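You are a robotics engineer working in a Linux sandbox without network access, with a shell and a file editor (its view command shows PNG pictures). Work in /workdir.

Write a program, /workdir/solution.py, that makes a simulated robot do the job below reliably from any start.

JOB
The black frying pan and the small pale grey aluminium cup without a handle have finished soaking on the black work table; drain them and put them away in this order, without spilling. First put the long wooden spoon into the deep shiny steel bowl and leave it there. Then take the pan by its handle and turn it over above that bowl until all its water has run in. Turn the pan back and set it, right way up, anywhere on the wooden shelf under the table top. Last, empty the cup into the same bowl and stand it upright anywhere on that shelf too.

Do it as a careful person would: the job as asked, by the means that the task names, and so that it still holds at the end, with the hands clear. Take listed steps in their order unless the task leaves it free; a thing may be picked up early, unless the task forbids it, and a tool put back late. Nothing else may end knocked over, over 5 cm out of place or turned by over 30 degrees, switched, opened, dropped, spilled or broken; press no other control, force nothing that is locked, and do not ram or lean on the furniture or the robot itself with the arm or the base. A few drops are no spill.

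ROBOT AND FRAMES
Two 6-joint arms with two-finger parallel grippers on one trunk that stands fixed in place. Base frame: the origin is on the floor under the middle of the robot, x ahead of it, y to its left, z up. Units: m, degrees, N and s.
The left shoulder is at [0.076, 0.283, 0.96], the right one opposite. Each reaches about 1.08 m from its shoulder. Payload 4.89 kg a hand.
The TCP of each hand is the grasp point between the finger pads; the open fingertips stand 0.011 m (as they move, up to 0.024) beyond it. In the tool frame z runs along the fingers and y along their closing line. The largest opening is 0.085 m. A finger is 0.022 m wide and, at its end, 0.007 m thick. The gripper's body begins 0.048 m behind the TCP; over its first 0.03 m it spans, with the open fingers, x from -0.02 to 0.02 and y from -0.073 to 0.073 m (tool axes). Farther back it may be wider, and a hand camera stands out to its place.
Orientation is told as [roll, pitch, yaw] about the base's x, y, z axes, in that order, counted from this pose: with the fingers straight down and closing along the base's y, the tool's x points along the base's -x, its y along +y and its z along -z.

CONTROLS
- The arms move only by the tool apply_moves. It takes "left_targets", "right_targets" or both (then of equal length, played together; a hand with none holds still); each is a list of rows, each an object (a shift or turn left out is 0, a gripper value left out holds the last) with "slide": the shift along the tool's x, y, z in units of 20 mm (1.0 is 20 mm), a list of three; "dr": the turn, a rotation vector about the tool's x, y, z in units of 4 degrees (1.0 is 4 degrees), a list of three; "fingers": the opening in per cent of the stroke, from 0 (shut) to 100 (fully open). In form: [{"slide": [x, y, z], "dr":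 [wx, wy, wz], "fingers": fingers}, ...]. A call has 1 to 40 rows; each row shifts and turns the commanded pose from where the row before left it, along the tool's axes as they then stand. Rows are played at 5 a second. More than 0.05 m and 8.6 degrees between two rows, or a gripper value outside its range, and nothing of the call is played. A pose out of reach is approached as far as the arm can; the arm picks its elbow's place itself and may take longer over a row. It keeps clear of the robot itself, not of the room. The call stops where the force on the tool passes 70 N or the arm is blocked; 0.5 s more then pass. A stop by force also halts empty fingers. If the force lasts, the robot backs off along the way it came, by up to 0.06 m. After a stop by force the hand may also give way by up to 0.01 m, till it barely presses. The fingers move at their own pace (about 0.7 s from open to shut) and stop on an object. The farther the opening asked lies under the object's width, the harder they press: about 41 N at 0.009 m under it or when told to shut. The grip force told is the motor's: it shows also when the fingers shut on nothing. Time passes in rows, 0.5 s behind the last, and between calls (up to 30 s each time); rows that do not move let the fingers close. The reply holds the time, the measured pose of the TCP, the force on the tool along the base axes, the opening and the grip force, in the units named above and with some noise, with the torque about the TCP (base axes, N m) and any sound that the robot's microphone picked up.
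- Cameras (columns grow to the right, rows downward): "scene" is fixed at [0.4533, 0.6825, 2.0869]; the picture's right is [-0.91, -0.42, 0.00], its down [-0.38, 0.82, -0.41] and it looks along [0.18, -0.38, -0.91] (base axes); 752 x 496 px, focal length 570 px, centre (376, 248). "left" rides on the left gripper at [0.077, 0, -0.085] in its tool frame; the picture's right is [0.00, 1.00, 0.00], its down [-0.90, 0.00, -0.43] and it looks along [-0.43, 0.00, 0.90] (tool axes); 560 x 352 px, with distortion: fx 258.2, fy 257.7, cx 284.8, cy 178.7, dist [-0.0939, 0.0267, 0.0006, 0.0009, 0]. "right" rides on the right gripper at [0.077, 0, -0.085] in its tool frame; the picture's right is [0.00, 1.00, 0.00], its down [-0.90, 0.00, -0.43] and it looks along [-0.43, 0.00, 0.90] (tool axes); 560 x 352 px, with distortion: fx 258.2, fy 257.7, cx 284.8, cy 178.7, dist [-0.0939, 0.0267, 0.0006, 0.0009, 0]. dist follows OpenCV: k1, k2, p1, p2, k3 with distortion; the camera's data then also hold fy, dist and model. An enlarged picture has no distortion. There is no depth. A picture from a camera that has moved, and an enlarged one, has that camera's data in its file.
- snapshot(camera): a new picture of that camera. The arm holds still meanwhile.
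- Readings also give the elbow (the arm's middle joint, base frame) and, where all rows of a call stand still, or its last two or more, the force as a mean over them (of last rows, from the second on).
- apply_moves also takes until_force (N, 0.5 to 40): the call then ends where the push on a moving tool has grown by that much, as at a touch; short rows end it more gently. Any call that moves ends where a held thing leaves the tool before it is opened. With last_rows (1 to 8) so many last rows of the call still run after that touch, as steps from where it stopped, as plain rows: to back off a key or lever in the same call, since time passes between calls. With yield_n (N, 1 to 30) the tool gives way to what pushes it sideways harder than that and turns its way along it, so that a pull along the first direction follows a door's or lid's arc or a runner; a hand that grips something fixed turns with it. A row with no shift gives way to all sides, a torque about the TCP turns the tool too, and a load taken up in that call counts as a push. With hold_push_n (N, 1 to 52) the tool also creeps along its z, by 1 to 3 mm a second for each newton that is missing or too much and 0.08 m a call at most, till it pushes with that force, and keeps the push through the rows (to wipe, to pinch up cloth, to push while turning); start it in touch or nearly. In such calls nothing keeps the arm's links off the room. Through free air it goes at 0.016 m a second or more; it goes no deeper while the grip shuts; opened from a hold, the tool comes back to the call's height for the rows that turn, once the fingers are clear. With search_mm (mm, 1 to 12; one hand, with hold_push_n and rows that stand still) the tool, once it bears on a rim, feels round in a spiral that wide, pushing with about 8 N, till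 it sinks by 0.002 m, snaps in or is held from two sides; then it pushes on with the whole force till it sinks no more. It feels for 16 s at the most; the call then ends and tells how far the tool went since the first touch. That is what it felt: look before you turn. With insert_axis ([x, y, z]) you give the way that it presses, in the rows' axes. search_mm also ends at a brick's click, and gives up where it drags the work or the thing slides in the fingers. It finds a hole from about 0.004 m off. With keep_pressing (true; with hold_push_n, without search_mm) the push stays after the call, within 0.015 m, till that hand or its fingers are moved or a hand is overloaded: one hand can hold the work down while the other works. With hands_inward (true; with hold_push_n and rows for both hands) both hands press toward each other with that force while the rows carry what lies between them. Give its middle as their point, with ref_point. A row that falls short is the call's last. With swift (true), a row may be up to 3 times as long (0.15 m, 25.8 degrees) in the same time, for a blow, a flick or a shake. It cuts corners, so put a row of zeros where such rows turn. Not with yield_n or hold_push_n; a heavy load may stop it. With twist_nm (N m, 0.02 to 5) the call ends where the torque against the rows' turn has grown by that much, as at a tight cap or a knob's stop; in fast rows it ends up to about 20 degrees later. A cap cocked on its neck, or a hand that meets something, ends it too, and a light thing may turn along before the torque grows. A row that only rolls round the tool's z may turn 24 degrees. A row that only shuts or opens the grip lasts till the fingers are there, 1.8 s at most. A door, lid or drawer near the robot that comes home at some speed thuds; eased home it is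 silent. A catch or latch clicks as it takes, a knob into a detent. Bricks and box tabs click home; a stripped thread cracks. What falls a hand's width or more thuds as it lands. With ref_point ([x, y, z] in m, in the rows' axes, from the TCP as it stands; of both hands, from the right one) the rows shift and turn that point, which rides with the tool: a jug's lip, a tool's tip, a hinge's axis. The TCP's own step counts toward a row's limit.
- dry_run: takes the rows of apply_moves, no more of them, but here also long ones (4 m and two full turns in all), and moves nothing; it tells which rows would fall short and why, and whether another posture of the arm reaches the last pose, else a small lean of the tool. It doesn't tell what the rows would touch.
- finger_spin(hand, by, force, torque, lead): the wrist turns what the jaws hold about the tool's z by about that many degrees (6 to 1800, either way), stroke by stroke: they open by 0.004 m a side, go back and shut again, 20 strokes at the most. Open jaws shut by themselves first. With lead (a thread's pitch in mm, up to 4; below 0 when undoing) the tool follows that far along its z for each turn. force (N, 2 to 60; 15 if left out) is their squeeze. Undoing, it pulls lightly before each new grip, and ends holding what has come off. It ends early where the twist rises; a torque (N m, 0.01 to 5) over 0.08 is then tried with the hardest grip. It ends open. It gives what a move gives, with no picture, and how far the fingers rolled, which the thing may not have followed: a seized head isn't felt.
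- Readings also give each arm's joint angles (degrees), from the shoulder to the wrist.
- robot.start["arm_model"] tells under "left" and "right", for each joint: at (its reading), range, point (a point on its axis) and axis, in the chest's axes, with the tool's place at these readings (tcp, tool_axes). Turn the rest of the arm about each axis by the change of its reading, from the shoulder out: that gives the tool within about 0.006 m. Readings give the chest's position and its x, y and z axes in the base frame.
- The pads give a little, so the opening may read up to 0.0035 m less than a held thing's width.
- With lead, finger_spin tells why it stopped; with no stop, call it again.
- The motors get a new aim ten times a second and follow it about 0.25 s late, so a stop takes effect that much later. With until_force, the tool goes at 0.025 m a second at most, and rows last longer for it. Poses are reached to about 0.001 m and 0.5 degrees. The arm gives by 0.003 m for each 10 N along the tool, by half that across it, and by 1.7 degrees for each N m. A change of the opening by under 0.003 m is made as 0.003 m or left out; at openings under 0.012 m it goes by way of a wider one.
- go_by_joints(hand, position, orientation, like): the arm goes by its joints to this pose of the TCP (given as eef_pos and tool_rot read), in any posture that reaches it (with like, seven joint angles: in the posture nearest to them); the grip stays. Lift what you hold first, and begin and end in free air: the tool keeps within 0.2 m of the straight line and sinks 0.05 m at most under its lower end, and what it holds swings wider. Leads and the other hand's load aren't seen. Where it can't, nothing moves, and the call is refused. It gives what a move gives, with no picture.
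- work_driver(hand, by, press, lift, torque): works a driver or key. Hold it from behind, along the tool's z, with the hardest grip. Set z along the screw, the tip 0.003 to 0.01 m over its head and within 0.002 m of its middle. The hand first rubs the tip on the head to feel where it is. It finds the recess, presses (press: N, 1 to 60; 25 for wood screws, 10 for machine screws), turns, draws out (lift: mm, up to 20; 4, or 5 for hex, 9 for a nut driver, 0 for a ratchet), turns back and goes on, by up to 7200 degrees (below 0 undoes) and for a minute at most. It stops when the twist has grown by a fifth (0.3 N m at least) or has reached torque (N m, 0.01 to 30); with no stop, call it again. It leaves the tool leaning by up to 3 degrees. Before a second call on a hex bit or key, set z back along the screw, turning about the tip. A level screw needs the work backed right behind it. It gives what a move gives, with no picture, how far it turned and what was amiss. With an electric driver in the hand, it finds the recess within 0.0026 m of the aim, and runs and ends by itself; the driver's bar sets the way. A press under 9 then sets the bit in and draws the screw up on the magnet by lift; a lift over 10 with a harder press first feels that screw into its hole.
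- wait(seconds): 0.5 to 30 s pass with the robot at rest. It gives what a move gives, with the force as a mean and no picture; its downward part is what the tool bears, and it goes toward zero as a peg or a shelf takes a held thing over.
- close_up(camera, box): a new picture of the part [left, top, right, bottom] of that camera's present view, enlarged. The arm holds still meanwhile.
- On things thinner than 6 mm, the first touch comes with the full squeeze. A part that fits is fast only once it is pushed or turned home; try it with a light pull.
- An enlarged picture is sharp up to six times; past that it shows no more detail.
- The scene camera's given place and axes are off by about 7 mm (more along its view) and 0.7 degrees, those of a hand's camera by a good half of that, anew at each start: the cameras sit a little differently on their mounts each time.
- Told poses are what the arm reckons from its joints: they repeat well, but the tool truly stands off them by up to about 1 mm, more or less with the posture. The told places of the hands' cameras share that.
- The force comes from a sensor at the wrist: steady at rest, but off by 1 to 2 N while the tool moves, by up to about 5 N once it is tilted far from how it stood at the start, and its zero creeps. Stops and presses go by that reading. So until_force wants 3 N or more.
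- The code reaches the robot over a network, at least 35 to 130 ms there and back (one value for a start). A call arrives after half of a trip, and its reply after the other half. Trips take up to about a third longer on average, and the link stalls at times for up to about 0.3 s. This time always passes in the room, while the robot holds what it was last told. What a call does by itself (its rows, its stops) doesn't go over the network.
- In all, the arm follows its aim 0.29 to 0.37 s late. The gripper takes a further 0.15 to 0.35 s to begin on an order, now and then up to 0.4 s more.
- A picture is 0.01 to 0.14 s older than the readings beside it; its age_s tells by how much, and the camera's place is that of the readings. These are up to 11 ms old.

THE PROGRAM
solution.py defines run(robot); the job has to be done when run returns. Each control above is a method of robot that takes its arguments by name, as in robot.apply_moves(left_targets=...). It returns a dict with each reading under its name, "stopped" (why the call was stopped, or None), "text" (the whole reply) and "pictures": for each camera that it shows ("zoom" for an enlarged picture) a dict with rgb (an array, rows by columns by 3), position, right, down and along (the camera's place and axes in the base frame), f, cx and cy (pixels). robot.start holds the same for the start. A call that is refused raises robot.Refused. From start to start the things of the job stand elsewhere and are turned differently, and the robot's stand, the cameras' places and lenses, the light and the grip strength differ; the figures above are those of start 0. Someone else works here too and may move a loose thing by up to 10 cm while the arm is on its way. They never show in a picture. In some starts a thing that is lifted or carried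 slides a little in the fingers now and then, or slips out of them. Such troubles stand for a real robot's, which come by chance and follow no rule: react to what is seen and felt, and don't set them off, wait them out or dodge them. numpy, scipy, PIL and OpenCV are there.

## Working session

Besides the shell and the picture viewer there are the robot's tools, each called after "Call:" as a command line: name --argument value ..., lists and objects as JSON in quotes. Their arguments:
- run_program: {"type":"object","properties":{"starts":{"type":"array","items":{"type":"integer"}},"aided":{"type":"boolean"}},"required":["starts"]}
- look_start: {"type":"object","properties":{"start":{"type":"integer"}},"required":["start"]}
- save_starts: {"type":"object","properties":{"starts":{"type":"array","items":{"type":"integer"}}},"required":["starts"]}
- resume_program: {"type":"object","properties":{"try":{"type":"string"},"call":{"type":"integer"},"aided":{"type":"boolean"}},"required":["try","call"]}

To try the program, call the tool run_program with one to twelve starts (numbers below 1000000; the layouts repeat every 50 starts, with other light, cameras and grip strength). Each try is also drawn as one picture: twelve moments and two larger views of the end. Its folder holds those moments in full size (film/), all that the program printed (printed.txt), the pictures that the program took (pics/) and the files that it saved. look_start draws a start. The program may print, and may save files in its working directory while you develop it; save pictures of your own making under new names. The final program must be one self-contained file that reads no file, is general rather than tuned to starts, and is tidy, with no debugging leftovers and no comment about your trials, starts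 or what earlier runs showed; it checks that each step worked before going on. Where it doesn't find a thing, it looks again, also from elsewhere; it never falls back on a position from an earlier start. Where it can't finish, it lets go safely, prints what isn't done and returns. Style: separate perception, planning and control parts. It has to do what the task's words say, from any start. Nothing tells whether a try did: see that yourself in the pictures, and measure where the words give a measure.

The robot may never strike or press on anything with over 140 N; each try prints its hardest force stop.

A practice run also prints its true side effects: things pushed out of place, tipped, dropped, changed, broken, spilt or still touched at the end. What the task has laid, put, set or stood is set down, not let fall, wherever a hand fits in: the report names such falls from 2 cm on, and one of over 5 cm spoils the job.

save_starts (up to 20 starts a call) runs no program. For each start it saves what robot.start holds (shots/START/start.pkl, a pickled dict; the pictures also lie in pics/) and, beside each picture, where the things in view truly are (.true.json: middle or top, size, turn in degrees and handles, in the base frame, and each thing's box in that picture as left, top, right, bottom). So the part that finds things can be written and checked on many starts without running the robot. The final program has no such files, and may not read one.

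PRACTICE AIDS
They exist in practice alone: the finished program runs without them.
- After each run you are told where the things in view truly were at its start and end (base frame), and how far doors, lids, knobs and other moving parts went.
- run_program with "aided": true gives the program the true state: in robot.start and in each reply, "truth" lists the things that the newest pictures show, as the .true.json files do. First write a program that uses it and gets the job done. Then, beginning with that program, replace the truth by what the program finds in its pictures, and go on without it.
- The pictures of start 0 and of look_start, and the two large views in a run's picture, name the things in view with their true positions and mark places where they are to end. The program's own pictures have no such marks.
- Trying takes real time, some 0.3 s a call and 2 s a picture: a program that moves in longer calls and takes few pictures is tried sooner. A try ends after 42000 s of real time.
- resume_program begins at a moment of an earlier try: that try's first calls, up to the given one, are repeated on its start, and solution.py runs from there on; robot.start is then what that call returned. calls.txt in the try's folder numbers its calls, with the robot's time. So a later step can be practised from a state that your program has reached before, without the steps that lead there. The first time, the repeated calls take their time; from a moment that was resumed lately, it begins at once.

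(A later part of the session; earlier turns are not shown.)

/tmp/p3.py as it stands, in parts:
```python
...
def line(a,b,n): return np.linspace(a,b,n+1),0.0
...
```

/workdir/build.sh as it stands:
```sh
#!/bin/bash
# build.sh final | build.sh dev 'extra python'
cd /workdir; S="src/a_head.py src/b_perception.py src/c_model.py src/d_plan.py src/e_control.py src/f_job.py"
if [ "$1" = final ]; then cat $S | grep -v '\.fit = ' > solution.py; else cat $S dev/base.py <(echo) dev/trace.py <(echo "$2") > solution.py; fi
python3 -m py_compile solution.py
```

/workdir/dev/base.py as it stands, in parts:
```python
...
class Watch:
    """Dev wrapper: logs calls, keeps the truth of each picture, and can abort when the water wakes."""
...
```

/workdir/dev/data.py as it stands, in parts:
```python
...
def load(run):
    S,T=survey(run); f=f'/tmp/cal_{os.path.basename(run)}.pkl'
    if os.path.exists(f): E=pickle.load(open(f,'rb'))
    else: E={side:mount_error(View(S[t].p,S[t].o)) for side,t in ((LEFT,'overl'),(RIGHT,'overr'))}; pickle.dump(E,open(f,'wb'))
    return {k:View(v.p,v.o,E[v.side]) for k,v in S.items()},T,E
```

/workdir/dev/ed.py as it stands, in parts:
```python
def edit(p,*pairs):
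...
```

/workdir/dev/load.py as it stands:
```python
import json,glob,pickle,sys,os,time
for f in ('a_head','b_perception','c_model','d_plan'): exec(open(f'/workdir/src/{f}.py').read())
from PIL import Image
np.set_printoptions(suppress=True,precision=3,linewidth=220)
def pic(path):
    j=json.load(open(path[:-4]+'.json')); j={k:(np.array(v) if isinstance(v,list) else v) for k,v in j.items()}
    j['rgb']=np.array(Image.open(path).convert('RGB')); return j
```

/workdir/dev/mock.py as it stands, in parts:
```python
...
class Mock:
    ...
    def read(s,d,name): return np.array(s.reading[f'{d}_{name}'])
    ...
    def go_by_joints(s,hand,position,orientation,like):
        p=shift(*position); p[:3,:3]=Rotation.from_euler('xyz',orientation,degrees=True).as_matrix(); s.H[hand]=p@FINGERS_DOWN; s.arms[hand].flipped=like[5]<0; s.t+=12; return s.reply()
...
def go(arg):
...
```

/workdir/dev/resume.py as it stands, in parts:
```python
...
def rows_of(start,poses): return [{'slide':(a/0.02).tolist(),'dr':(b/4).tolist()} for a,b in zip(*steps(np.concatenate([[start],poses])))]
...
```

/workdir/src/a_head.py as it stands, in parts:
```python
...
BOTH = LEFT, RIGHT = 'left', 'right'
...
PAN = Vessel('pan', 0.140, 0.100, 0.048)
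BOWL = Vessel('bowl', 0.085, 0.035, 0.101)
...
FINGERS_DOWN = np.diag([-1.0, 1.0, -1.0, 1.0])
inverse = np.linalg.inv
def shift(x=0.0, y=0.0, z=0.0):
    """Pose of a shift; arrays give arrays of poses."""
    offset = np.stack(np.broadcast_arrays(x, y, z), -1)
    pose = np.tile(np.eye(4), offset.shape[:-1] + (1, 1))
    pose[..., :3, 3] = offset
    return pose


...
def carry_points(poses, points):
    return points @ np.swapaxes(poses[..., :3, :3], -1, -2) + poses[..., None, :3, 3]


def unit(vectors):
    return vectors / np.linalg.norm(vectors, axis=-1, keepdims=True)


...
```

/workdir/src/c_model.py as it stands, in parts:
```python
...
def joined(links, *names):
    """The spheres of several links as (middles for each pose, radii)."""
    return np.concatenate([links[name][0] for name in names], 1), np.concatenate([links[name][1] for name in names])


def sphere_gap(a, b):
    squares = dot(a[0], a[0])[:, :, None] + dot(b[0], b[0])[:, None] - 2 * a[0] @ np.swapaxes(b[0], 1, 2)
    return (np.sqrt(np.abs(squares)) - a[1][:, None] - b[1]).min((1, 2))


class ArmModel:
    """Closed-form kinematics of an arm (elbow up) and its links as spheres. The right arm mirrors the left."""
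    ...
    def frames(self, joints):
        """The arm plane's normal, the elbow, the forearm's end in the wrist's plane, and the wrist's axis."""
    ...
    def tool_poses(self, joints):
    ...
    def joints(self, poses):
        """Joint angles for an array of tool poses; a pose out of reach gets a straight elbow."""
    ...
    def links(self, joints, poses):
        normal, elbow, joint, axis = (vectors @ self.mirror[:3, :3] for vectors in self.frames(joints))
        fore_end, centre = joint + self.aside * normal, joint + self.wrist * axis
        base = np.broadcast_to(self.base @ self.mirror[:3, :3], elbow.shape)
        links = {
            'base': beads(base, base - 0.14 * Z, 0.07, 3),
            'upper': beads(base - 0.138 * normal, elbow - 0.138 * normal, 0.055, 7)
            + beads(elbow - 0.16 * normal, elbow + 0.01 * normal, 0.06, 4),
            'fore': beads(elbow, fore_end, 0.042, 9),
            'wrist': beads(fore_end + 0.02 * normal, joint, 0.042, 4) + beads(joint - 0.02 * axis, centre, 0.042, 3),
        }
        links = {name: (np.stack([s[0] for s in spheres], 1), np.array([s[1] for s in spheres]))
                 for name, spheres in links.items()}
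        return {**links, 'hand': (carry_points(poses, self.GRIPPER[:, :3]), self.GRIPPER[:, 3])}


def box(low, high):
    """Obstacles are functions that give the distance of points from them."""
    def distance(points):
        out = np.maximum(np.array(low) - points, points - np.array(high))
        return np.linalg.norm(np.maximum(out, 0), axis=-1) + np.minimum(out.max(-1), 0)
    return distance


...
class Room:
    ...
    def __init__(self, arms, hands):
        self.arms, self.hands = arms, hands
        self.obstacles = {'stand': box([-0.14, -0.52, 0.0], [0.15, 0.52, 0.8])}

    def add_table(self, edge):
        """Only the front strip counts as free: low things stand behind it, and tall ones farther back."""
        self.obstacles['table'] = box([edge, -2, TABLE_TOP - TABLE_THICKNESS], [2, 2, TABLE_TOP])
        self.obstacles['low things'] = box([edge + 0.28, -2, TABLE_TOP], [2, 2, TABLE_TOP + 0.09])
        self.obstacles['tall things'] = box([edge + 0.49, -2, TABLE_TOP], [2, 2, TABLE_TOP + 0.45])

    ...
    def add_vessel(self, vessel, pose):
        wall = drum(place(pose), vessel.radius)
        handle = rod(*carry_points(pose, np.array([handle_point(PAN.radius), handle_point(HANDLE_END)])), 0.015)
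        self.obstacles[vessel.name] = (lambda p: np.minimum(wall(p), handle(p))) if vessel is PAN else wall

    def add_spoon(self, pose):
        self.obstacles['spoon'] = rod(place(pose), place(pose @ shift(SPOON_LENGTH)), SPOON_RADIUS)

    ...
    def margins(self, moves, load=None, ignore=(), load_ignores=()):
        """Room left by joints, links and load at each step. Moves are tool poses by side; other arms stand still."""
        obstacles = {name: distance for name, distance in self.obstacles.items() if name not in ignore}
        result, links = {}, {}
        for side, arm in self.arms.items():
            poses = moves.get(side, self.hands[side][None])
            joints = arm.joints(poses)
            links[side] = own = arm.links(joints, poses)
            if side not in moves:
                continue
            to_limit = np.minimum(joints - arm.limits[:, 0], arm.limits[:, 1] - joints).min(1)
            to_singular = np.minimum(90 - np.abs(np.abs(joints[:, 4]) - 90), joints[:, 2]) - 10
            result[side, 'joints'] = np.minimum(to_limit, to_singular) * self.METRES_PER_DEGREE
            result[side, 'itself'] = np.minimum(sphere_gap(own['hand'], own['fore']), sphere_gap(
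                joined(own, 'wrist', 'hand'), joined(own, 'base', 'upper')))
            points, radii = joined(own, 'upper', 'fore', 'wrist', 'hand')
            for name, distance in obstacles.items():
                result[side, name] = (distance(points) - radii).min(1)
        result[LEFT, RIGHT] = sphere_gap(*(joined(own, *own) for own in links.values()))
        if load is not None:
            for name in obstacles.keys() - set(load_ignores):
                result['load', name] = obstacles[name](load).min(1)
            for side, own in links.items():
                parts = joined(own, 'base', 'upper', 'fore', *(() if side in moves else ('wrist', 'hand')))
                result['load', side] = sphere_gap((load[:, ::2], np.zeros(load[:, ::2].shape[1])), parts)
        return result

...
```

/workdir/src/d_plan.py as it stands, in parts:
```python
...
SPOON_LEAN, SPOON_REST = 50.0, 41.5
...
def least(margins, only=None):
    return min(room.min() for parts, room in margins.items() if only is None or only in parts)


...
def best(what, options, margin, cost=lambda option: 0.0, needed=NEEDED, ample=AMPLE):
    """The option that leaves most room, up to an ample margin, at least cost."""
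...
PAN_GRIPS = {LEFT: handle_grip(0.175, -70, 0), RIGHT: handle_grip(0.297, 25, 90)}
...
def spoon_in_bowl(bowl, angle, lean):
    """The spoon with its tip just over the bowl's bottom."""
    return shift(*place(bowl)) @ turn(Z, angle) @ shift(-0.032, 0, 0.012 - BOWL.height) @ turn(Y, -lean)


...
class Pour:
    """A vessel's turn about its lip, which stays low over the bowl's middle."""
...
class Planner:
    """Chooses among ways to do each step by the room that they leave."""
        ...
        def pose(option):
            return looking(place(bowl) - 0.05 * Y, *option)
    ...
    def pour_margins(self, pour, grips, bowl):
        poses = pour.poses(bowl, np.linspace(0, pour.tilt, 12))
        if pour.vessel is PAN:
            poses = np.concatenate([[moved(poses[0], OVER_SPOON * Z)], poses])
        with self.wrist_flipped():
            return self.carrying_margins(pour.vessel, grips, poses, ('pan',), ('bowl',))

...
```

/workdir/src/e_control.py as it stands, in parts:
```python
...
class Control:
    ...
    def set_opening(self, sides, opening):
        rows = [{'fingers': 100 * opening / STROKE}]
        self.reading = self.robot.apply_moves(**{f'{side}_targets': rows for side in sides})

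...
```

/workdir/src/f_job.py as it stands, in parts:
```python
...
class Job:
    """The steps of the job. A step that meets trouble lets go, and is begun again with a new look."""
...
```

```bash
cd /workdir; cat > dev/collect.py <<'EOF'
"""Joint configurations with little room to the robot itself, from the mock's runs."""
import sys; __name__='x'
exec(open('/workdir/dev/mock.py').read().split("if __name__==")[0])
out=[]
_m=Mock.room
def room(s):
    J=np.r_[s.arms[LEFT].joints(s.H[LEFT][None])[0],s.arms[RIGHT].joints(s.H[RIGHT][None])[0]]; out.append(J); return _m(s)
Mock.room=room
for k in range(int(sys.argv[1]),int(sys.argv[2])): go((k,'r'))
np.save(f'/tmp/J{sys.argv[1]}.npy',np.array(out))
EOF
export OMP_NUM_THREADS=1; python3 dev/collect.py 0 12 & python3 dev/collect.py 12 24; wait
cat > dev/mkdry.py <<'EOF'
exec(open('/workdir/dev/load.py').read())
st=pickle.load(open('/workdir/shots/21/start.pkl','rb')); A={d:ArmModel(st,d) for d in BOTH}; stand=box([-0.14,-0.52,0.0],[0.15,0.52,0.8])
def feats(J):
    L={d:A[d].links(j,A[d].tool_poses(j)) for d,j in zip(BOTH,(J[:,:6],J[:,6:]))}; F={}
    for d,o in L.items():
        F[d,'hf']=sphere_gap(o['hand'],o['fore']); F[d,'fold']=sphere_gap(joined(o,'wrist','hand'),joined(o,'base','upper'))
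        p,r=joined(o,'upper','fore','wrist','hand'); F[d,'stand']=(stand(p)-r).min(1)
    F['arms']=sphere_gap(*(joined(o,*o) for o in L.values())); return F
if __name__=='__main__':
    rng=np.random.default_rng(0); J=np.vstack([np.load(f'/tmp/J{k}.npy') for k in (0,12)]); F=feats(J); print(J.shape,{k:np.percentile(v,[0,1,5]) for k,v in F.items()})
    lim=np.vstack([A[LEFT].limits]*2); print(lim[:6])
    HOME={False:np.array([0,0,90,80,90,0,0,0,90,80,90,0.]),True:np.array([20,0,95,5,-110,105,0,0,90,80,90,0.])}
    print([{k:v.round(2) for k,v in feats(h[None]).items()} for h in HOME.values()])
    out=[]
    for key,n in (((LEFT,'hf'),120),((LEFT,'fold'),150),((LEFT,'stand'),120),((RIGHT,'hf'),40),((RIGHT,'fold'),60),((RIGHT,'stand'),40),('arms',300)):
        near=np.argsort(F[key])[:max(200,(F[key]<0.075).sum())]; got=0
        for trial in range(n*12):
            q=J[rng.choice(near)]+rng.normal(0,5,12); home=HOME[bool(q[4]<0)]
            if key!='arms': q[slice(6,12) if key[0]==LEFT else slice(0,6)]=[-60,0,90,80,90*np.sign(q[4] if key[0]==RIGHT else 1),0]
            g=np.diff(feats(np.vstack([q,q+np.eye(12)*0.5]))[key][[[0,k] for k in range(1,13)]],axis=1)[:,0]/0.5
            if np.linalg.norm(g)<2e-4: continue
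            u=unit(-unit(g)+rng.normal(0,0.15,12)*(np.abs(g)>1e-6)); line=q+np.arange(-40,40,0.5)[:,None]*u; f=feats(line)[key]
            if f.max()<0.06 or f.min()>0: continue
            b=np.argmax(f<max(-0.012,f.min()+0.002)); 
            if not (f[:b]>0.06).any(): continue
            a=np.flatnonzero(f[:b]>0.06)[-1]
            path=np.vstack([np.linspace(home,line[a],13)[1:-1],np.linspace(line[a],line[b],29)]); G=feats(path)
            if min(v[:11].min() for v in G.values())<0.045 or min(v.min() for k,v in G.items() if k!=key)<0.04: continue
            if (path<lim[:,0]+3).any() or (path>lim[:,1]-3).any() or np.abs(np.abs(path[:,[4,10]])-90).max()>80 or path[:,[2,8]].min()<10: continue
            out.append((key,bool(q[4]<0),path)); got+=1
            if got==n: break
        print(key,got)
    pickle.dump((HOME,out),open('/workdir/dev/dry_paths.pkl','wb'))
EOF
python3 dev/mkdry.py
```

```text
(23249, 12) {('left', 'hf'): array([0.017, 0.023, 0.036]), ('left', 'fold'): array([0.031, 0.043, 0.097]), ('left', 'stand'): array([0.037, 0.068, 0.105]), ('right', 'hf'): array([0.04 , 0.053, 0.058]), ('right', 'fold'): array([0.095, 0.172, 0.201]), ('right', 'stand'): array([0.059, 0.088, 0.105]), 'arms': array([0.026, 0.044, 0.045])}
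[[-170.  170.]
 [ -95.  112.]
 [   2.  164.]
 [ -66.  273.]
 [-170.  170.]
 [-175.  175.]]
[{('left', 'hf'): array([0.09]), ('left', 'fold'): array([0.27]), ('left', 'stand'): array([0.11]), ('right', 'hf'): array([0.09]), ('right', 'fold'): array([0.27]), ('right', 'stand'): array([0.11]), 'arms': array([0.4])}, {('left', 'hf'): array([0.08]), ('left', 'fold'): array([0.24]), ('left', 'stand'): array([0.11]), ('right', 'hf'): array([0.09]), ('right', 'fold'): array([0.27]), ('right', 'stand'): array([0.11]), 'arms': array([0.32])}]
('left', 'hf') 120
('left', 'fold') 150
('left', 'stand') 120
('right', 'hf') 0
('right', 'fold') 6
('right', 'stand') 40
arms 300
```

```bash
cd /workdir; cat > dev/x15.py <<'EOF'
def run(robot):
    global W
    W=Watch(robot,False); J=Job(W); C=J.control; P=J.planner; HOME,paths=pickle.load(open('/workdir/dev/dry_paths.pkl','rb')); out=[]; t0=time.time()
    def tools(Q): return {d:P.arms[d].tool_poses(q) for d,q in zip(BOTH,(Q[:,:6],Q[:,6:]))}
    for f in (False,True):
        T=tools(HOME[f][None])
        for d,q in zip(BOTH,(HOME[f][:6],HOME[f][6:])): C.go_by_joints(d,T[d][0],q)
        print([C.read(d,'joint angles') for d in BOTH]); C.set_opening(BOTH,0.046)
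        for key,fl,path in paths:
            if fl!=f: continue
            T=tools(path)
            try: text=robot.dry_run(**{d+'_targets':rows_of(C.pose(d),T[d]) for d in BOTH})['text']
            except robot.Refused as e: text='REFUSED '+str(e)
            out.append((key,path,text))
        pickle.dump(out,open('/workdir/dev/dry_out.pkl','wb')); print(len(out),time.time()-t0)
EOF
./build.sh dev "$(cat dev/resume.py dev/x15.py)"
```

```text
(no output)
```

Call:
run_program --starts '[21]' --aided true

```text
start 21: the program ran to its end; ended at 77 s after 742 calls; force stops 0; side effects: none; picture: runs/038_start21/film.png
truly, at the start (base frame, m): wooden spoon middle [0.731, 0.5, 0.984], turned -90.0 degrees; deep steel bowl middle [0.672, 0.233, 0.978], turned -10.0 degrees; frying pan middle [0.818, 0.5, 0.971], turned 0.0 degrees; aluminium cup middle [0.629, -0.188, 0.968], turned -2.0 degrees
truly, at the end (base frame, m): wooden spoon middle [0.731, 0.5, 0.984], turned -90.0 degrees; deep steel bowl middle [0.672, 0.233, 0.978], turned -10.0 degrees; frying pan middle [0.818, 0.5, 0.971], turned 0.0 degrees; aluminium cup middle [0.629, -0.188, 0.968], turned -2.0 degrees; tea glass middle [0.88, 0.06, 0.969], turned -90.0 degrees
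[array([ 0. ,  0. ,  0. , 90. , 80.1, 89.9,  0.1]), array([ 0. ,  0.1,  0. , 89.8, 79.8, 89.9, -0.2])]
17 13.659302473068237
[array([  19.9,   -0.1,    0. ,   95.1,    5. , -109.8,  105. ]), array([ 0.1,  0.1,  0. , 89.9, 79.9, 90. , -0.1])]
736 289.3202323913574
```

```bash
cd /workdir; cat > dev/dryfit2.py <<'EOF'
__name__='x'; exec(open('/workdir/dev/mkdry.py').read())
import re,collections
R=[]
for key,path,text in pickle.load(open('/workdir/dev/dry_out.pkl','rb')):
    F=re.findall(r'(\w+) hand would.*?\(row (\d+): ([^;]*); short by ([\d.]+) m and ([\d.]+)',text)
    i=min([int(f[1]) for f in F]+[41])-1; why=min(F,key=lambda f:int(f[1]))[2][-14:] if F else text[:12]
    R.append((key,path,i,why))
if 1:
  for key in dict.fromkeys(r[0] for r in R):
    S=[r for r in R if r[0]==key]; print(key,collections.Counter(r[3] for r in S))
    v=np.array([feats(r[1][min(r[2],39)][None])[key][0] for r in S if 'joint' not in r[3] and 'shoulder' not in r[3]]); print('   gap at first short',(np.percentile(v,[0,10,25,50,75,90,97,100])*1000).round(),'early',sum(r[2]<11 for r in S))
  def pair(q,a,b):
    L={d:A[d].links(j[None],A[d].tool_poses(j[None])) for d,j in zip(BOTH,(q[:6],q[6:]))}; best=None
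    for x in a[1]:
        for y in b[1]:
            p,r=L[a[0]][x]; p2,r2=L[b[0]][y]; D=np.linalg.norm(p[0][:,None]-p2[0],axis=2)-r[:,None]-r2; i,j=np.unravel_index(D.argmin(),D.shape)
            if best is None or D[i,j]<best[0]: best=(D[i,j],x,int(i),y,int(j))
    return best
  ALL=('base','upper','fore','wrist','hand')
  for key,a,b in (((LEFT,'hf'),(LEFT,['hand']),(LEFT,['fore'])),((LEFT,'fold'),(LEFT,['hand','wrist']),(LEFT,['base','upper'])),('arms',(LEFT,ALL),(RIGHT,ALL))):
    G=collections.defaultdict(list)
    for r in R:
        if r[0]==key and r[2]<40 and 'shoulder' not in r[3]: p=pair(r[1][r[2]],a,b); G[p[1:]].append(round(p[0]*1000))
    print(key)
    for k,v in sorted(G.items()): print('  ',k,len(v),min(v),int(np.median(v)),max(v))
EOF
python3 dev/dryfit2.py
```

```text
('left', 'hf') Counter({'every row is': 112, "e robot's body": 8})
   gap at first short [-13. -13. -12. -12.  -9.  -2.   1.  15.] early 0
('left', 'fold') Counter({"e robot's body": 150})
   gap at first short [ 5. 11. 20. 22. 23. 24. 24. 26.] early 0
('left', 'stand') Counter({"e robot's body": 64, 'every row is': 56})
   gap at first short [-16. -16. -14. -12.  -2.   2.   3.   4.] early 0
('right', 'fold') Counter({'every row is': 3, "e robot's body": 3})
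   gap at first short [-13. -13. -13.  -9.  -2.   0.   1.   1.] early 0
('right', 'stand') Counter({"e robot's body": 33, 'every row is': 7})
   gap at first short [-16. -14. -10.   6.  11.  12.  13.  14.] early 0
arms Counter({'every row is': 273, ' the other arm': 27})
   gap at first short [-20. -17. -15. -14. -13.  -3.   6.  32.] early 0
('left', 'hf')
   ('hand', 2, 'fore', 5) 4 0 1 2
   ('hand', 2, 'fore', 6) 1 15 15 15
   ('hand', 8, 'fore', 6) 1 -9 -9 -9
   ('hand', 8, 'fore', 7) 1 -3 -3 -3
   ('hand', 8, 'fore', 8) 1 1 1 1
('left', 'fold')
   ('hand', 14, 'upper', 0) 4 23 23 25
   ('hand', 15, 'base', 0) 64 21 23 26
   ('hand', 15, 'upper', 0) 59 5 21 23
   ('hand', 15, 'upper', 1) 17 6 10 21
   ('wrist', 6, 'upper', 0) 6 23 23 24
arms
   ('fore', 3, 'hand', 2) 1 13 13 13
   ('fore', 4, 'hand', 0) 1 6 6 6
   ('fore', 8, 'hand', 0) 1 32 32 32
   ('hand', 7, 'hand', 4) 1 -6 -6 -6
   ('hand', 9, 'hand', 4) 1 18 18 18
   ('hand', 12, 'hand', 0) 2 -3 -1 1
   ('hand', 14, 'upper', 2) 1 -9 -9 -9
   ('upper', 0, 'hand', 0) 1 32 32 32
   ('upper', 2, 'hand', 2) 1 -7 -7 -7
   ('upper', 2, 'hand', 11) 1 10 10 10
   ('upper', 3, 'hand', 3) 1 -2 -2 -2
   ('upper', 7, 'hand', 2) 1 28 28 28
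   ('wrist', 2, 'hand', 0) 1 14 14 14
   ('wrist', 2, 'hand', 2) 1 -1 -1 -1
   ('wrist', 3, 'hand', 0) 1 4 4 4
   ('wrist', 3, 'hand', 4) 1 6 6 6
   ('wrist', 4, 'hand', 0) 2 1 2 4
   ('wrist', 4, 'hand', 1) 1 4 4 4
   ('wrist', 4, 'hand', 2) 3 0 0 2
   ('wrist', 5, 'hand', 0) 3 -1 4 6
   ('wrist', 6, 'hand', 4) 1 10 10 10
```

```bash
cd /workdir; cat > /tmp/c.py <<'EOF'
__name__='x'; exec(open('/workdir/dev/mkdry.py').read())
import re
a=A[LEFT]; a.flipped=True
rows=[]
for k in (21,71):
  for mode,moves,text in pickle.load(open(f'/workdir/dev/dry_{k}.pkl','rb')):
    F=re.findall(r'(\w+) hand would.*?\(row (\d+): ([^;]*); short by ([\d.]+) m and ([\d.]+)',text)
    if not F or F[0][0]!='left' or 'body' not in F[0][2] or int(F[0][1])>min(int(f[1]) for f in F): continue
    i=int(F[0][1])-1; J=a.joints(moves[LEFT]); q=J[i]-(J[i]-J[i-1])*min(1,float(F[0][3])/0.014)
    T=a.tool_poses(q[None]); L=a.links(q[None],T); n,e,j,ax=a.frames(q[None]); fe=j+a.aside*n
    ends=carry_points(inverse(T[0]),np.vstack([e,fe])); line=np.linspace(*ends,80)
    D=np.linalg.norm(a.GRIPPER[:,None,:3]-line,axis=2)-a.GRIPPER[:,3:]-0.042; i,jj=np.unravel_index(D.argmin(),D.shape)
    ax=np.linalg.norm(line[:,:2],axis=1); m=ax.argmin()
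    rows.append(f'{q[2:].round()} sphere {i} gap {D.min()*1000:.0f} at {jj} {(line[jj]*1000).round()} | axis dist {ax[m]*1000:.0f} at {m} {(line[m]*1000).round()}')
print('\n'.join(sorted(rows,key=lambda r:r[6:])))
print(a.hand,a.wrist,a.aside,a.fore)
EOF
python3 /tmp/c.py | cut -c1-150
```

```text
[  90.  158. -151.   90.] sphere 3 gap 20 at 69 [  24.  118. -102.] | axis dist 118 at 75 [  49.  107. -115.]
[  97.  158. -153.  100.] sphere 3 gap 17 at 71 [   6.  118. -106.] | axis dist 116 at 76 [  28.  112. -116.]
[ 107.  159. -151.  115.] sphere 3 gap 18 at 72 [ -15.  117. -109.] | axis dist 118 at 75 [  -2.  118. -116.]
[ 111.  159. -154.  117.] sphere 3 gap 17 at 74 [ -15.  114. -111.] | axis dist 115 at 76 [  -6.  115. -115.]
[ 102.  160. -148.   91.] sphere 3 gap 21 at 67 [ 22. 121. -99.] | axis dist 120 at 73 [  45.  111. -113.]
[  83.  161. -148.   85.] sphere 3 gap 22 at 66 [ 31. 119. -96.] | axis dist 120 at 73 [  57.  105. -114.]
[ 102.  162. -145.   90.] sphere 3 gap 21 at 65 [ 24. 121. -94.] | axis dist 121 at 70 [  43.  113. -108.]
[  90.  162. -146.   89.] sphere 3 gap 21 at 66 [ 26. 120. -97.] | axis dist 121 at 71 [  46.  111. -110.]
[  74.  162. -146.   91.] sphere 3 gap 20 at 66 [ 22. 121. -97.] | axis dist 121 at 71 [  41.  113. -110.]
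[  79.  162. -147.   83.] sphere 3 gap 21 at 66 [ 36. 117. -96.] | axis dist 120 at 72 [  58.  104. -111.]
[  98.  164. -143.   90.] sphere 3 gap 21 at 64 [ 22. 121. -92.] | axis dist 122 at 69 [  41.  114. -106.]
[  75.  166. -140.   97.] sphere 3 gap 19 at 63 [ 14. 122. -90.] | axis dist 122 at 66 [ 25. 119. -99.]
[  89.  167. -140.   94.] sphere 3 gap 18 at 62 [ 14. 121. -87.] | axis dist 121 at 65 [ 25. 118. -96.]
[  97.  167. -140.   98.] sphere 3 gap 18 at 63 [ 10. 121. -90.] | axis dist 121 at 66 [ 21. 119. -99.]
[  78.  167. -140.  101.] sphere 3 gap 17 at 63 [  5. 121. -90.] | axis dist 120 at 65 [ 13. 120. -96.]
[  79.  167. -143.   82.] sphere 3 gap 18 at 62 [ 32. 116. -85.] | axis dist 118 at 67 [  50.  107. -100.]
[  80.  169. -138.   97.] sphere 2 gap 15 at 58 [ -2. 120. -74.] | axis dist 119 at 63 [ 17. 118. -90.]
[  74.  171. -137.   96.] sphere 2 gap 13 at 57 [ -1. 119. -71.] | axis dist 118 at 61 [ 14. 117. -84.]
[  82.  173. -136.   97.] sphere 2 gap 7 at 55 [ -5. 114. -63.] | axis dist 114 at 58 [  6. 114. -74.]
[  75.  175. -136.   93.] sphere 2 gap 4 at 55 [  3. 111. -63.] | axis dist 110 at 56 [  7. 110. -67.]
[  84.  176. -134.   78.] sphere 2 gap 4 at 52 [ 27. 105. -53.] | axis dist 108 at 54 [ 33. 103. -60.]
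[  81.  176. -134.   87.] sphere 2 gap 2 at 53 [ 13. 108. -56.] | axis dist 108 at 54 [ 16. 107. -60.]
[  69.  176. -138.   80.] sphere 2 gap 3 at 54 [ 14. 108. -60.] | axis dist 108 at 58 [ 29. 104. -73.]
[  84.  177. -128.   90.] sphere 2 gap 3 at 50 [ 16. 107. -46.] | axis dist 108 at 47 [  7. 107. -35.]
[  69.  177. -128.   91.] sphere 2 gap 3 at 50 [ 16. 107. -46.] | axis dist 108 at 47 [  7. 107. -35.]
[  77.  177. -129.   86.] sphere 2 gap 4 at 51 [ 24. 106. -50.] | axis dist 108 at 49 [ 18. 107. -42.]
[  70.  177. -129.   89.] sphere 2 gap 4 at 51 [ 19. 107. -50.] | axis dist 109 at 49 [ 13. 108. -42.]
[  64.  177. -130.   86.] sphere 2 gap 3 at 51 [ 20. 106. -49.] | axis dist 108 at 50 [ 16. 107. -46.]
[  74.  177. -131.   91.] sphere 2 gap 1 at 52 [ 12. 107. -53.] | axis dist 108 at 50 [  6. 107. -46.]
[  84.  177. -132.   85.] sphere 2 gap 2 at 52 [ 19. 106. -53.] | axis dist 108 at 52 [ 19. 106. -53.]
[  83.  177. -133.   76.] sphere 2 gap 4 at 51 [ 28. 104. -49.] | axis dist 108 at 53 [ 35. 102. -56.]
[  85.  177. -133.   97.] sphere 2 gap 1 at 54 [ -1. 108. -60.] | axis dist 108 at 53 [ -5. 108. -56.]
[  82.  177. -134.   93.] sphere 2 gap 1 at 54 [  3. 108. -60.] | axis dist 108 at 54 [  3. 108. -60.]
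[  86.  177. -134.   96.] sphere 2 gap 1 at 54 [ -1. 108. -60.] | axis dist 108 at 54 [ -1. 108. -60.]
[  70.  178. -127.   90.] sphere 2 gap 2 at 50 [ 18. 105. -46.] | axis dist 106 at 46 [  6. 105. -31.]
[  76.  178. -129.   78.] sphere 2 gap 4 at 49 [ 32. 100. -42.] | axis dist 105 at 47 [ 26. 102. -34.]
[  72.  178. -130.   75.] sphere 2 gap 4 at 50 [ 36.  98. -46.] | axis dist 105 at 49 [ 33.  99. -42.]
[  81.  178. -130.   76.] sphere 2 gap 3 at 50 [ 34. 100. -46.] | axis dist 105 at 49 [ 31. 101. -42.]
[  67.  179. -125.   87.] sphere 2 gap 4 at 48 [ 29. 101. -39.] | axis dist 103 at 41 [  9. 103. -11.]
[  76.  179. -128.   79.] sphere 2 gap 3 at 49 [ 34.  98. -42.] | axis dist 103 at 45 [ 23. 100. -27.]
[  80.  182. -124.   78.] sphere 2 gap 2 at 47 [ 43.  88. -36.] | axis dist 93 at 36 [13. 92. 10.]
[  68.  184. -119.   86.] sphere 2 gap 3 at 46 [ 44.  87. -34.] | axis dist 84 at 26 [-4. 84. 53.]
0.2420417658028932 0.1000569 0.13403821999999999 0.39200036857193754
```

```bash
cd /workdir; cat > /tmp/c.py <<'EOF'
__name__='x'; exec(open('/workdir/dev/mkdry.py').read())
import re
def f2(J):
    T={d:A[d].tool_poses(j) for d,j in zip(BOTH,(J[:,:6],J[:,6:]))}; L={d:A[d].links(j,T[d]) for d,j in zip(BOTH,(J[:,:6],J[:,6:]))}; F=feats(J)
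    B={d:(carry_points(T[d],np.array([[0,0,-0.098]])),np.array([0.079])) for d in BOTH}
    for d in BOTH: F[d,'hf']=np.minimum(F[d,'hf'],sphere_gap(B[d],L[d]['fore']))
    F['ball']=np.minimum(sphere_gap(B[LEFT],joined(L[RIGHT],*L[RIGHT])),sphere_gap(B[RIGHT],joined(L[LEFT],*L[LEFT])))
    return F
hf=[];arms=[]
for key,path,text in pickle.load(open('/workdir/dev/dry_out.pkl','rb')):
    F=re.findall(r'(\w+) hand would.*?\(row (\d+): ([^;]*); short by ([\d.]+) m and ([\d.]+)',text); i=min([int(f[1]) for f in F]+[41])-1
    G=f2(path)
    if key==(LEFT,'hf'): hf.append(G[key][:i].min())
    if key=='arms':
        arms.append(G['ball'][:i].min())
        if i<40 and G['arms'][i]>0.009: print(i,(G['arms'][i-2:i+2]*1000).round(),(G['ball'][i-2:i+2]*1000).round(),path[i].round(),np.abs(path[i]-path[i-1]).max().round(1),F)
print(np.percentile(hf,[0,10,50,90,100]),np.percentile(arms,[0,10,50,90,100]))
A[LEFT].flipped=True; o=[]
for k in (21,71):
  for mode,moves,text in pickle.load(open(f'/workdir/dev/dry_{k}.pkl','rb')):
    F=re.findall(r'(\w+) hand would.*?\(row (\d+): ([^;]*); short by ([\d.]+) m and ([\d.]+)',text); i=min([int(f[1]) for f in F]+[41])-1
    G=f2(np.hstack([A[d].joints(moves[d]) for d in BOTH])); m=np.min([G[LEFT,'hf'],G[RIGHT,'hf'],G['arms']],0)
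    if i<40 and 'shoulder' not in min(F,key=lambda f:int(f[1]))[2]: o.append((round(m[i]*1000),round(m[i-1]*1000),min(F,key=lambda f:int(f[1]))[2][-4:]))
print(sorted(o))
EOF
python3 /tmp/c.py | sed "s/'//g" | cut -c1-1500
```

```text
36 [27. 19. 10.  2.] [ -1.  -9. -18. -25.] [-17. -10. 132.  39. -27. 103.  68.  35.  91. 179.  78.  -9.] 0.9 [(right, 37, the arm would meet the other arm, 0.004, 0.0)]
15 [41. 34. 28. 22.] [50. 39. 30. 22.] [-41.   8. 143.  37. -35.  95.  58.  10.  89. 182.  86.  -4.] 1.1 [(right, 16, the arm would meet the other arm, 0.006, 0.0)]
25 [20. 17. 14. 11.] [22. 19. 16. 13.] [  22.  -10.  125.   -9. -134.  126.   41.   14.   77.  120.   45.  -37.] 0.3 [(right, 26, the arm would meet the other arm, 0.005, 0.0)]
32 [ 3.  6. 10. 15.] [9. 7. 5. 3.] [-13.  -4. 139.  21. -49. 103.  62.  27. 106. 177.  80.  -8.] 0.4 [(right, 33, the arm would meet the other arm, 0.007, 1.0)]
37 [36. 25. 13.  1.] [ 27.  14.   1. -14.] [ -0. 100.  92.  86. -30.  98.  52.  83.  63. 219.  95.   4.] 0.6 [(left, 38, the arm would meet the other arm, 0.008, 1.0), (right, 39, the arm would meet the other arm, 0.009, 1.0)]
23 [38. 35. 32. 29.] [29. 27. 24. 22.] [-33. -24. 127.  -5. -36.  95.  58.  27. 100. 160.  69.   0.] 0.2 [(right, 24, the arm would meet the other arm, 0.004, 0.0)]
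32 [25. 33. 32. 25.] [ 8. 15. 21. 20.] [  46.   46.   35.    8. -124.  118.   -1.   -2.   80.  110.   51.  -79.] 0.6 [(right, 33, the arm would meet the other arm, 0.004, 0.0)]
25 [20. 19. 18. 17.] [-2. -3. -5. -6.] [-45. -10. 150.  40. -19.  94.  59.  33.  99. 178.  83.  -8.] 0.3 [(right, 26, the arm would meet the other arm, 0.007, 1.0)]
[-0.013 -0.013 -0.012 -0.004  0.002] [-0.064 -0.052 -0.031  0.004  0.071]
[(-30, -9,  arm), (-22, -17, body), (-22, -2,  arm), (-19, -6, body), (-13, -5,  arm), (-12, -9, body), (-12, -9, body), (-12, -8, body), (-12, -8, body), (-12, -8, body), (-11, -9, body), (-11, -8, body), (-11, -8, body), (-11, -8, body), (-11, -7, body), (-11, -7, body), (-11, -7, body), (-10, -7, body), (-10, -7, body), (-10, -6, body), (-9, -6, body), (-9, -6, body), (-9, 4,  arm), (-8, -7,  arm), (-8, -5, body), (-8, -5, body), (-8, -5, body), (-8, -4, body), (-7, -4, body), (-7, -4, body), (-6, -4,  arm), (-6, -4, body), (-4, -3, body), (-4, -2, body), (-3, -1, body), (-3, -1, body), (-3, 1, body), (-2, 0, body), (-2, 0, body), (-2, 1, body), (-2, 2, body), (-1, 0, body), (-1, 1, body), (-1, 2, body), (-1, 2, body), (0, 2, body), (0, 2, body), (0, 3, body), (1, 3, body), (1, 3, body), (2, 5,  arm), (4, 6,  arm), (4, 7,  arm)]
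```

```bash
cd /workdir; cat dev/ed.py; cp -r src /tmp/src_027; python3 - <<'EOF'
exec(open('/workdir/dev/ed.py').read())
edit('/workdir/src/c_model.py',
("""        return {**links, 'hand': (carry_points(poses, self.GRIPPER[:, :3]), self.GRIPPER[:, 3])}
""","""        return {**links, 'hand': (carry_points(poses, self.GRIPPER[:, :3]), self.GRIPPER[:, 3])}

    @staticmethod
    def own_room(links, poses):
        \"\"\"How much nearer the arm may come to itself before the robot keeps it clear.\"\"\"
        cuff = carry_points(poses, np.array([[0, 0, -0.098]])), np.array([0.077])
        return np.min([sphere_gap(links['hand'], links['fore']), sphere_gap(cuff, links['fore']),
                       sphere_gap(joined(links, 'wrist', 'hand'), joined(links, 'base', 'upper')) - 0.025], axis=0)
"""),
("""            result[side, 'itself'] = np.minimum(sphere_gap(own['hand'], own['fore']), sphere_gap(
                joined(own, 'wrist', 'hand'), joined(own, 'base', 'upper')))
""","""            result[side, 'itself'] = arm.own_room(own, poses)
"""),
("box([-0.14, -0.52, 0.0], [0.15, 0.52, 0.8])","box([-0.15, -0.53, 0.0], [0.16, 0.53, 0.81])"),
("sphere_gap(*(joined(own, *own) for own in links.values()))","sphere_gap(*(joined(own, *own) for own in links.values())) - 0.008"))
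EOF
cat > /tmp/c.py <<'EOF'
exec(open('/workdir/dev/load.py').read())
st=pickle.load(open('/workdir/shots/21/start.pkl','rb'))
H={d:shift(0.45,y,1.3)@FINGERS_DOWN for d,y in zip(BOTH,(0.5,-0.3))}
P=Planner(st,H); P.edge=0.57; P.room.add_table(0.57); 
for b in ((0.673,0.235),(0.717,0.196),(0.679,0.142),(0.8,0.12),(0.8,0.24),(0.64,0.12),(0.64,0.25),(0.7,0.35),(0.7,0.44)):
    bowl=shift(*b,1.029); P.room.add_vessel(BOWL,bowl); P.room.add_spoon(spoon_in_bowl(bowl,50,SPOON_REST)); print(b)
    for tilt in (132,120,110):
        R=[]
        for v in product((39,46,53,60,67,75),(232,248,264),(270,280,290,300,310)):
            M=P.pour_margins(Pour(PAN,*v,tilt),PAN_GRIPS,bowl); R.append((round(least(M)*1000),v,'/'.join(min(M,key=lambda k:M[k].min()))))
        print('  ',tilt,[max(r for r in R if r[1][0]==l) for l in (39,46,53,60,67,75)])
EOF
OMP_NUM_THREADS=1 python3 /tmp/c.py | sed "s/'//g; s/left/L/g; s/right/R/g"
```

```text
def edit(p,*pairs):
    s=open(p).read()
    for a,b in pairs:
        if isinstance(a,tuple):
            i=s.index(a[0]); j=s.index(a[1],i) if a[1] else len(s); s=s[:i]+b+s[j:]
        else:
            assert s.count(a)==1,(p,a,s.count(a)); s=s.replace(a,b)
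    open(p,'w').write(s)
(0.673, 0.235)
   132 [(-22, (39, 264, 310), L/itself), (-7, (46, 264, 310), L/itself), (6, (53, 232, 310), L/itself), (16, (60, 232, 300), L/itself), (12, (67, 248, 290), L/table), (1, (75, 264, 270), L/table)]
   120 [(-7, (39, 248, 290), L/itself), (0, (46, 232, 300), L/itself), (8, (53, 232, 300), L/itself), (17, (60, 232, 290), L/itself), (23, (67, 232, 290), load/spoon), (12, (75, 264, 270), load/spoon)]
   110 [(-6, (39, 232, 280), L/itself), (0, (46, 264, 280), L/itself), (10, (53, 248, 280), L/itself), (20, (60, 248, 270), L/itself), (25, (67, 232, 270), load/spoon), (22, (75, 232, 270), L/table)]
(0.717, 0.196)
   132 [(-13, (39, 248, 310), L/itself), (-1, (46, 232, 310), L/itself), (8, (53, 232, 300), L/itself), (17, (60, 232, 290), L/itself), (18, (67, 248, 280), L/table), (-13, (75, 248, 270), L/table)]
   120 [(-7, (39, 248, 290), L/itself), (0, (46, 248, 290), L/itself), (9, (53, 248, 280), L/itself), (19, (60, 232, 280), L/itself), (26, (67, 232, 270), load/spoon), (5, (75, 248, 270), L/table)]
   110 [(-4, (39, 248, 270), R/itself), (1, (46, 232, 290), L/itself), (10, (53, 232, 280), L/itself), (20, (60, 248, 270), L/itself), (25, (67, 232, 270), load/spoon), (21, (75, 232, 270), L/bowl)]
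(0.679, 0.142)
   132 [(-10, (39, 248, 310), L/itself), (-3, (46, 232, 310), L/itself), (6, (53, 232, 300), L/itself), (16, (60, 232, 290), L/itself), (24, (67, 232, 280), load/spoon), (-1, (75, 248, 270), L/table)]
   120 [(-8, (39, 248, 300), L/itself), (0, (46, 248, 280), L/itself), (9, (53, 232, 280), L/itself), (18, (60, 232, 280), L/itself), (26, (67, 232, 270), load/spoon), (9, (75, 248, 270), L/table)]
   110 [(-5, (39, 248, 270), L/itself), (0, (46, 248, 280), L/itself), (10, (53, 248, 270), L/itself), (20, (60, 232, 270), L/itself), (25, (67, 232, 270), load/spoon), (12, (75, 232, 270), L/bowl)]
(0.8, 0.12)
   132 [(-8, (39, 232, 310), L/itself), (0, (46, 232, 290), L/itself), (9, (53, 232, 290), L/itself), (20, (60, 232, 280), L/itself), (20, (67, 232, 270), L/table), (-14, (75, 232, 270), L/table)]
   120 [(-8, (39, 232, 310), L/itself), (0, (46, 232, 300), L/itself), (10, (53, 232, 280), L/itself), (20, (60, 232, 280), L/itself), (26, (67, 232, 270), load/spoon), (0, (75, 232, 270), L/table)]
   110 [(0, (39, 232, 270), R/itself), (1, (46, 232, 290), L/itself), (10, (53, 232, 280), L/itself), (20, (60, 232, 280), L/itself), (25, (67, 232, 270), load/spoon), (17, (75, 232, 270), L/table)]
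(0.8, 0.24)
   132 [(-20, (39, 264, 310), L/joints), (0, (46, 248, 300), L/itself), (9, (53, 232, 300), L/itself), (20, (60, 232, 290), L/itself), (18, (67, 248, 270), L/itself), (-10, (75, 248, 270), L/table)]
   120 [(-20, (39, 264, 310), L/joints), (0, (46, 248, 300), L/itself), (10, (53, 248, 280), L/itself), (20, (60, 248, 280), L/itself), (26, (67, 232, 270), load/spoon), (5, (75, 248, 270), L/table)]
   110 [(-20, (39, 264, 310), L/joints), (4, (46, 248, 270), L/itself), (10, (53, 248, 280), L/itself), (20, (60, 248, 280), L/itself), (25, (67, 232, 270), load/spoon), (22, (75, 232, 270), L/table)]
(0.64, 0.12)
   132 [(-10, (39, 248, 310), L/itself), (-3, (46, 232, 310), L/itself), (5, (53, 232, 300), L/itself), (15, (60, 232, 290), L/itself), (24, (67, 232, 280), load/spoon), (-2, (75, 248, 270), L/table)]
   120 [(-7, (39, 232, 290), L/itself), (0, (46, 248, 280), L/itself), (9, (53, 232, 280), L/itself), (17, (60, 232, 280), L/itself), (25, (67, 232, 280), load/spoon), (8, (75, 248, 270), L/bowl)]
   110 [(-7, (39, 248, 270), L/itself), (0, (46, 248, 280), L/itself), (9, (53, 248, 270), L/itself), (19, (60, 232, 270), L/itself), (25, (67, 232, 270), load/spoon), (9, (75, 232, 270), L/bowl)]
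(0.64, 0.25)
   132 [(-26, (39, 264, 310), L/itself), (-12, (46, 264, 310), L/itself), (6, (53, 232, 310), L/itself), (14, (60, 232, 310), L/itself), (19, (67, 248, 290), L/itself), (1, (75, 264, 270), L/table)]
   120 [(-9, (39, 264, 300), L/itself), (-1, (46, 232, 310), L/itself), (6, (53, 232, 310), L/itself), (16, (60, 232, 300), L/itself), (23, (67, 232, 290), load/spoon), (12, (75, 264, 270), load/spoon)]
   110 [(-6, (39, 232, 280), L/itself), (1, (46, 232, 290), L/itself), (10, (53, 232, 280), L/itself), (19, (60, 248, 270), L/itself), (24, (67, 248, 270), load/spoon), (22, (75, 232, 270), L/bowl)]
(0.7, 0.35)
   132 [(-36, (39, 264, 290), L/R), (-15, (46, 264, 310), L/itself), (-1, (53, 264, 310), L/itself), (18, (60, 232, 310), L/itself), (12, (67, 248, 300), L/table), (5, (75, 264, 270), L/table)]
   120 [(-20, (39, 264, 310), R/joints), (0, (46, 264, 300), L/itself), (9, (53, 232, 310), L/itself), (18, (60, 232, 310), L/itself), (23, (67, 232, 290), L/itself), (19, (75, 248, 270), load/spoon)]
   110 [(-20, (39, 264, 310), R/joints), (2, (46, 232, 280), L/itself), (10, (53, 248, 290), L/itself), (20, (60, 264, 280), load/spoon), (25, (67, 232, 270), load/spoon), (22, (75, 232, 270), L/table)]
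(0.7, 0.44)
   132 [(-50, (39, 264, 300), L/R), (-23, (46, 264, 310), L/R), (-9, (53, 248, 310), L/itself), (7, (60, 264, 310), L/itself), (13, (67, 248, 300), L/itself), (1, (75, 264, 270), L/itself)]
   120 [(-20, (39, 264, 310), R/joints), (-20, (46, 264, 310), R/joints), (7, (53, 248, 310), L/itself), (18, (60, 248, 310), load/spoon), (22, (67, 232, 300), load/spoon), (20, (75, 232, 270), L/itself)]
   110 [(-20, (39, 264, 310), R/joints), (-20, (46, 264, 310), R/joints), (10, (53, 248, 300), L/itself), (20, (60, 248, 300), L/itself), (24, (67, 232, 280), load/spoon), (22, (75, 232, 270), L/table)]
```

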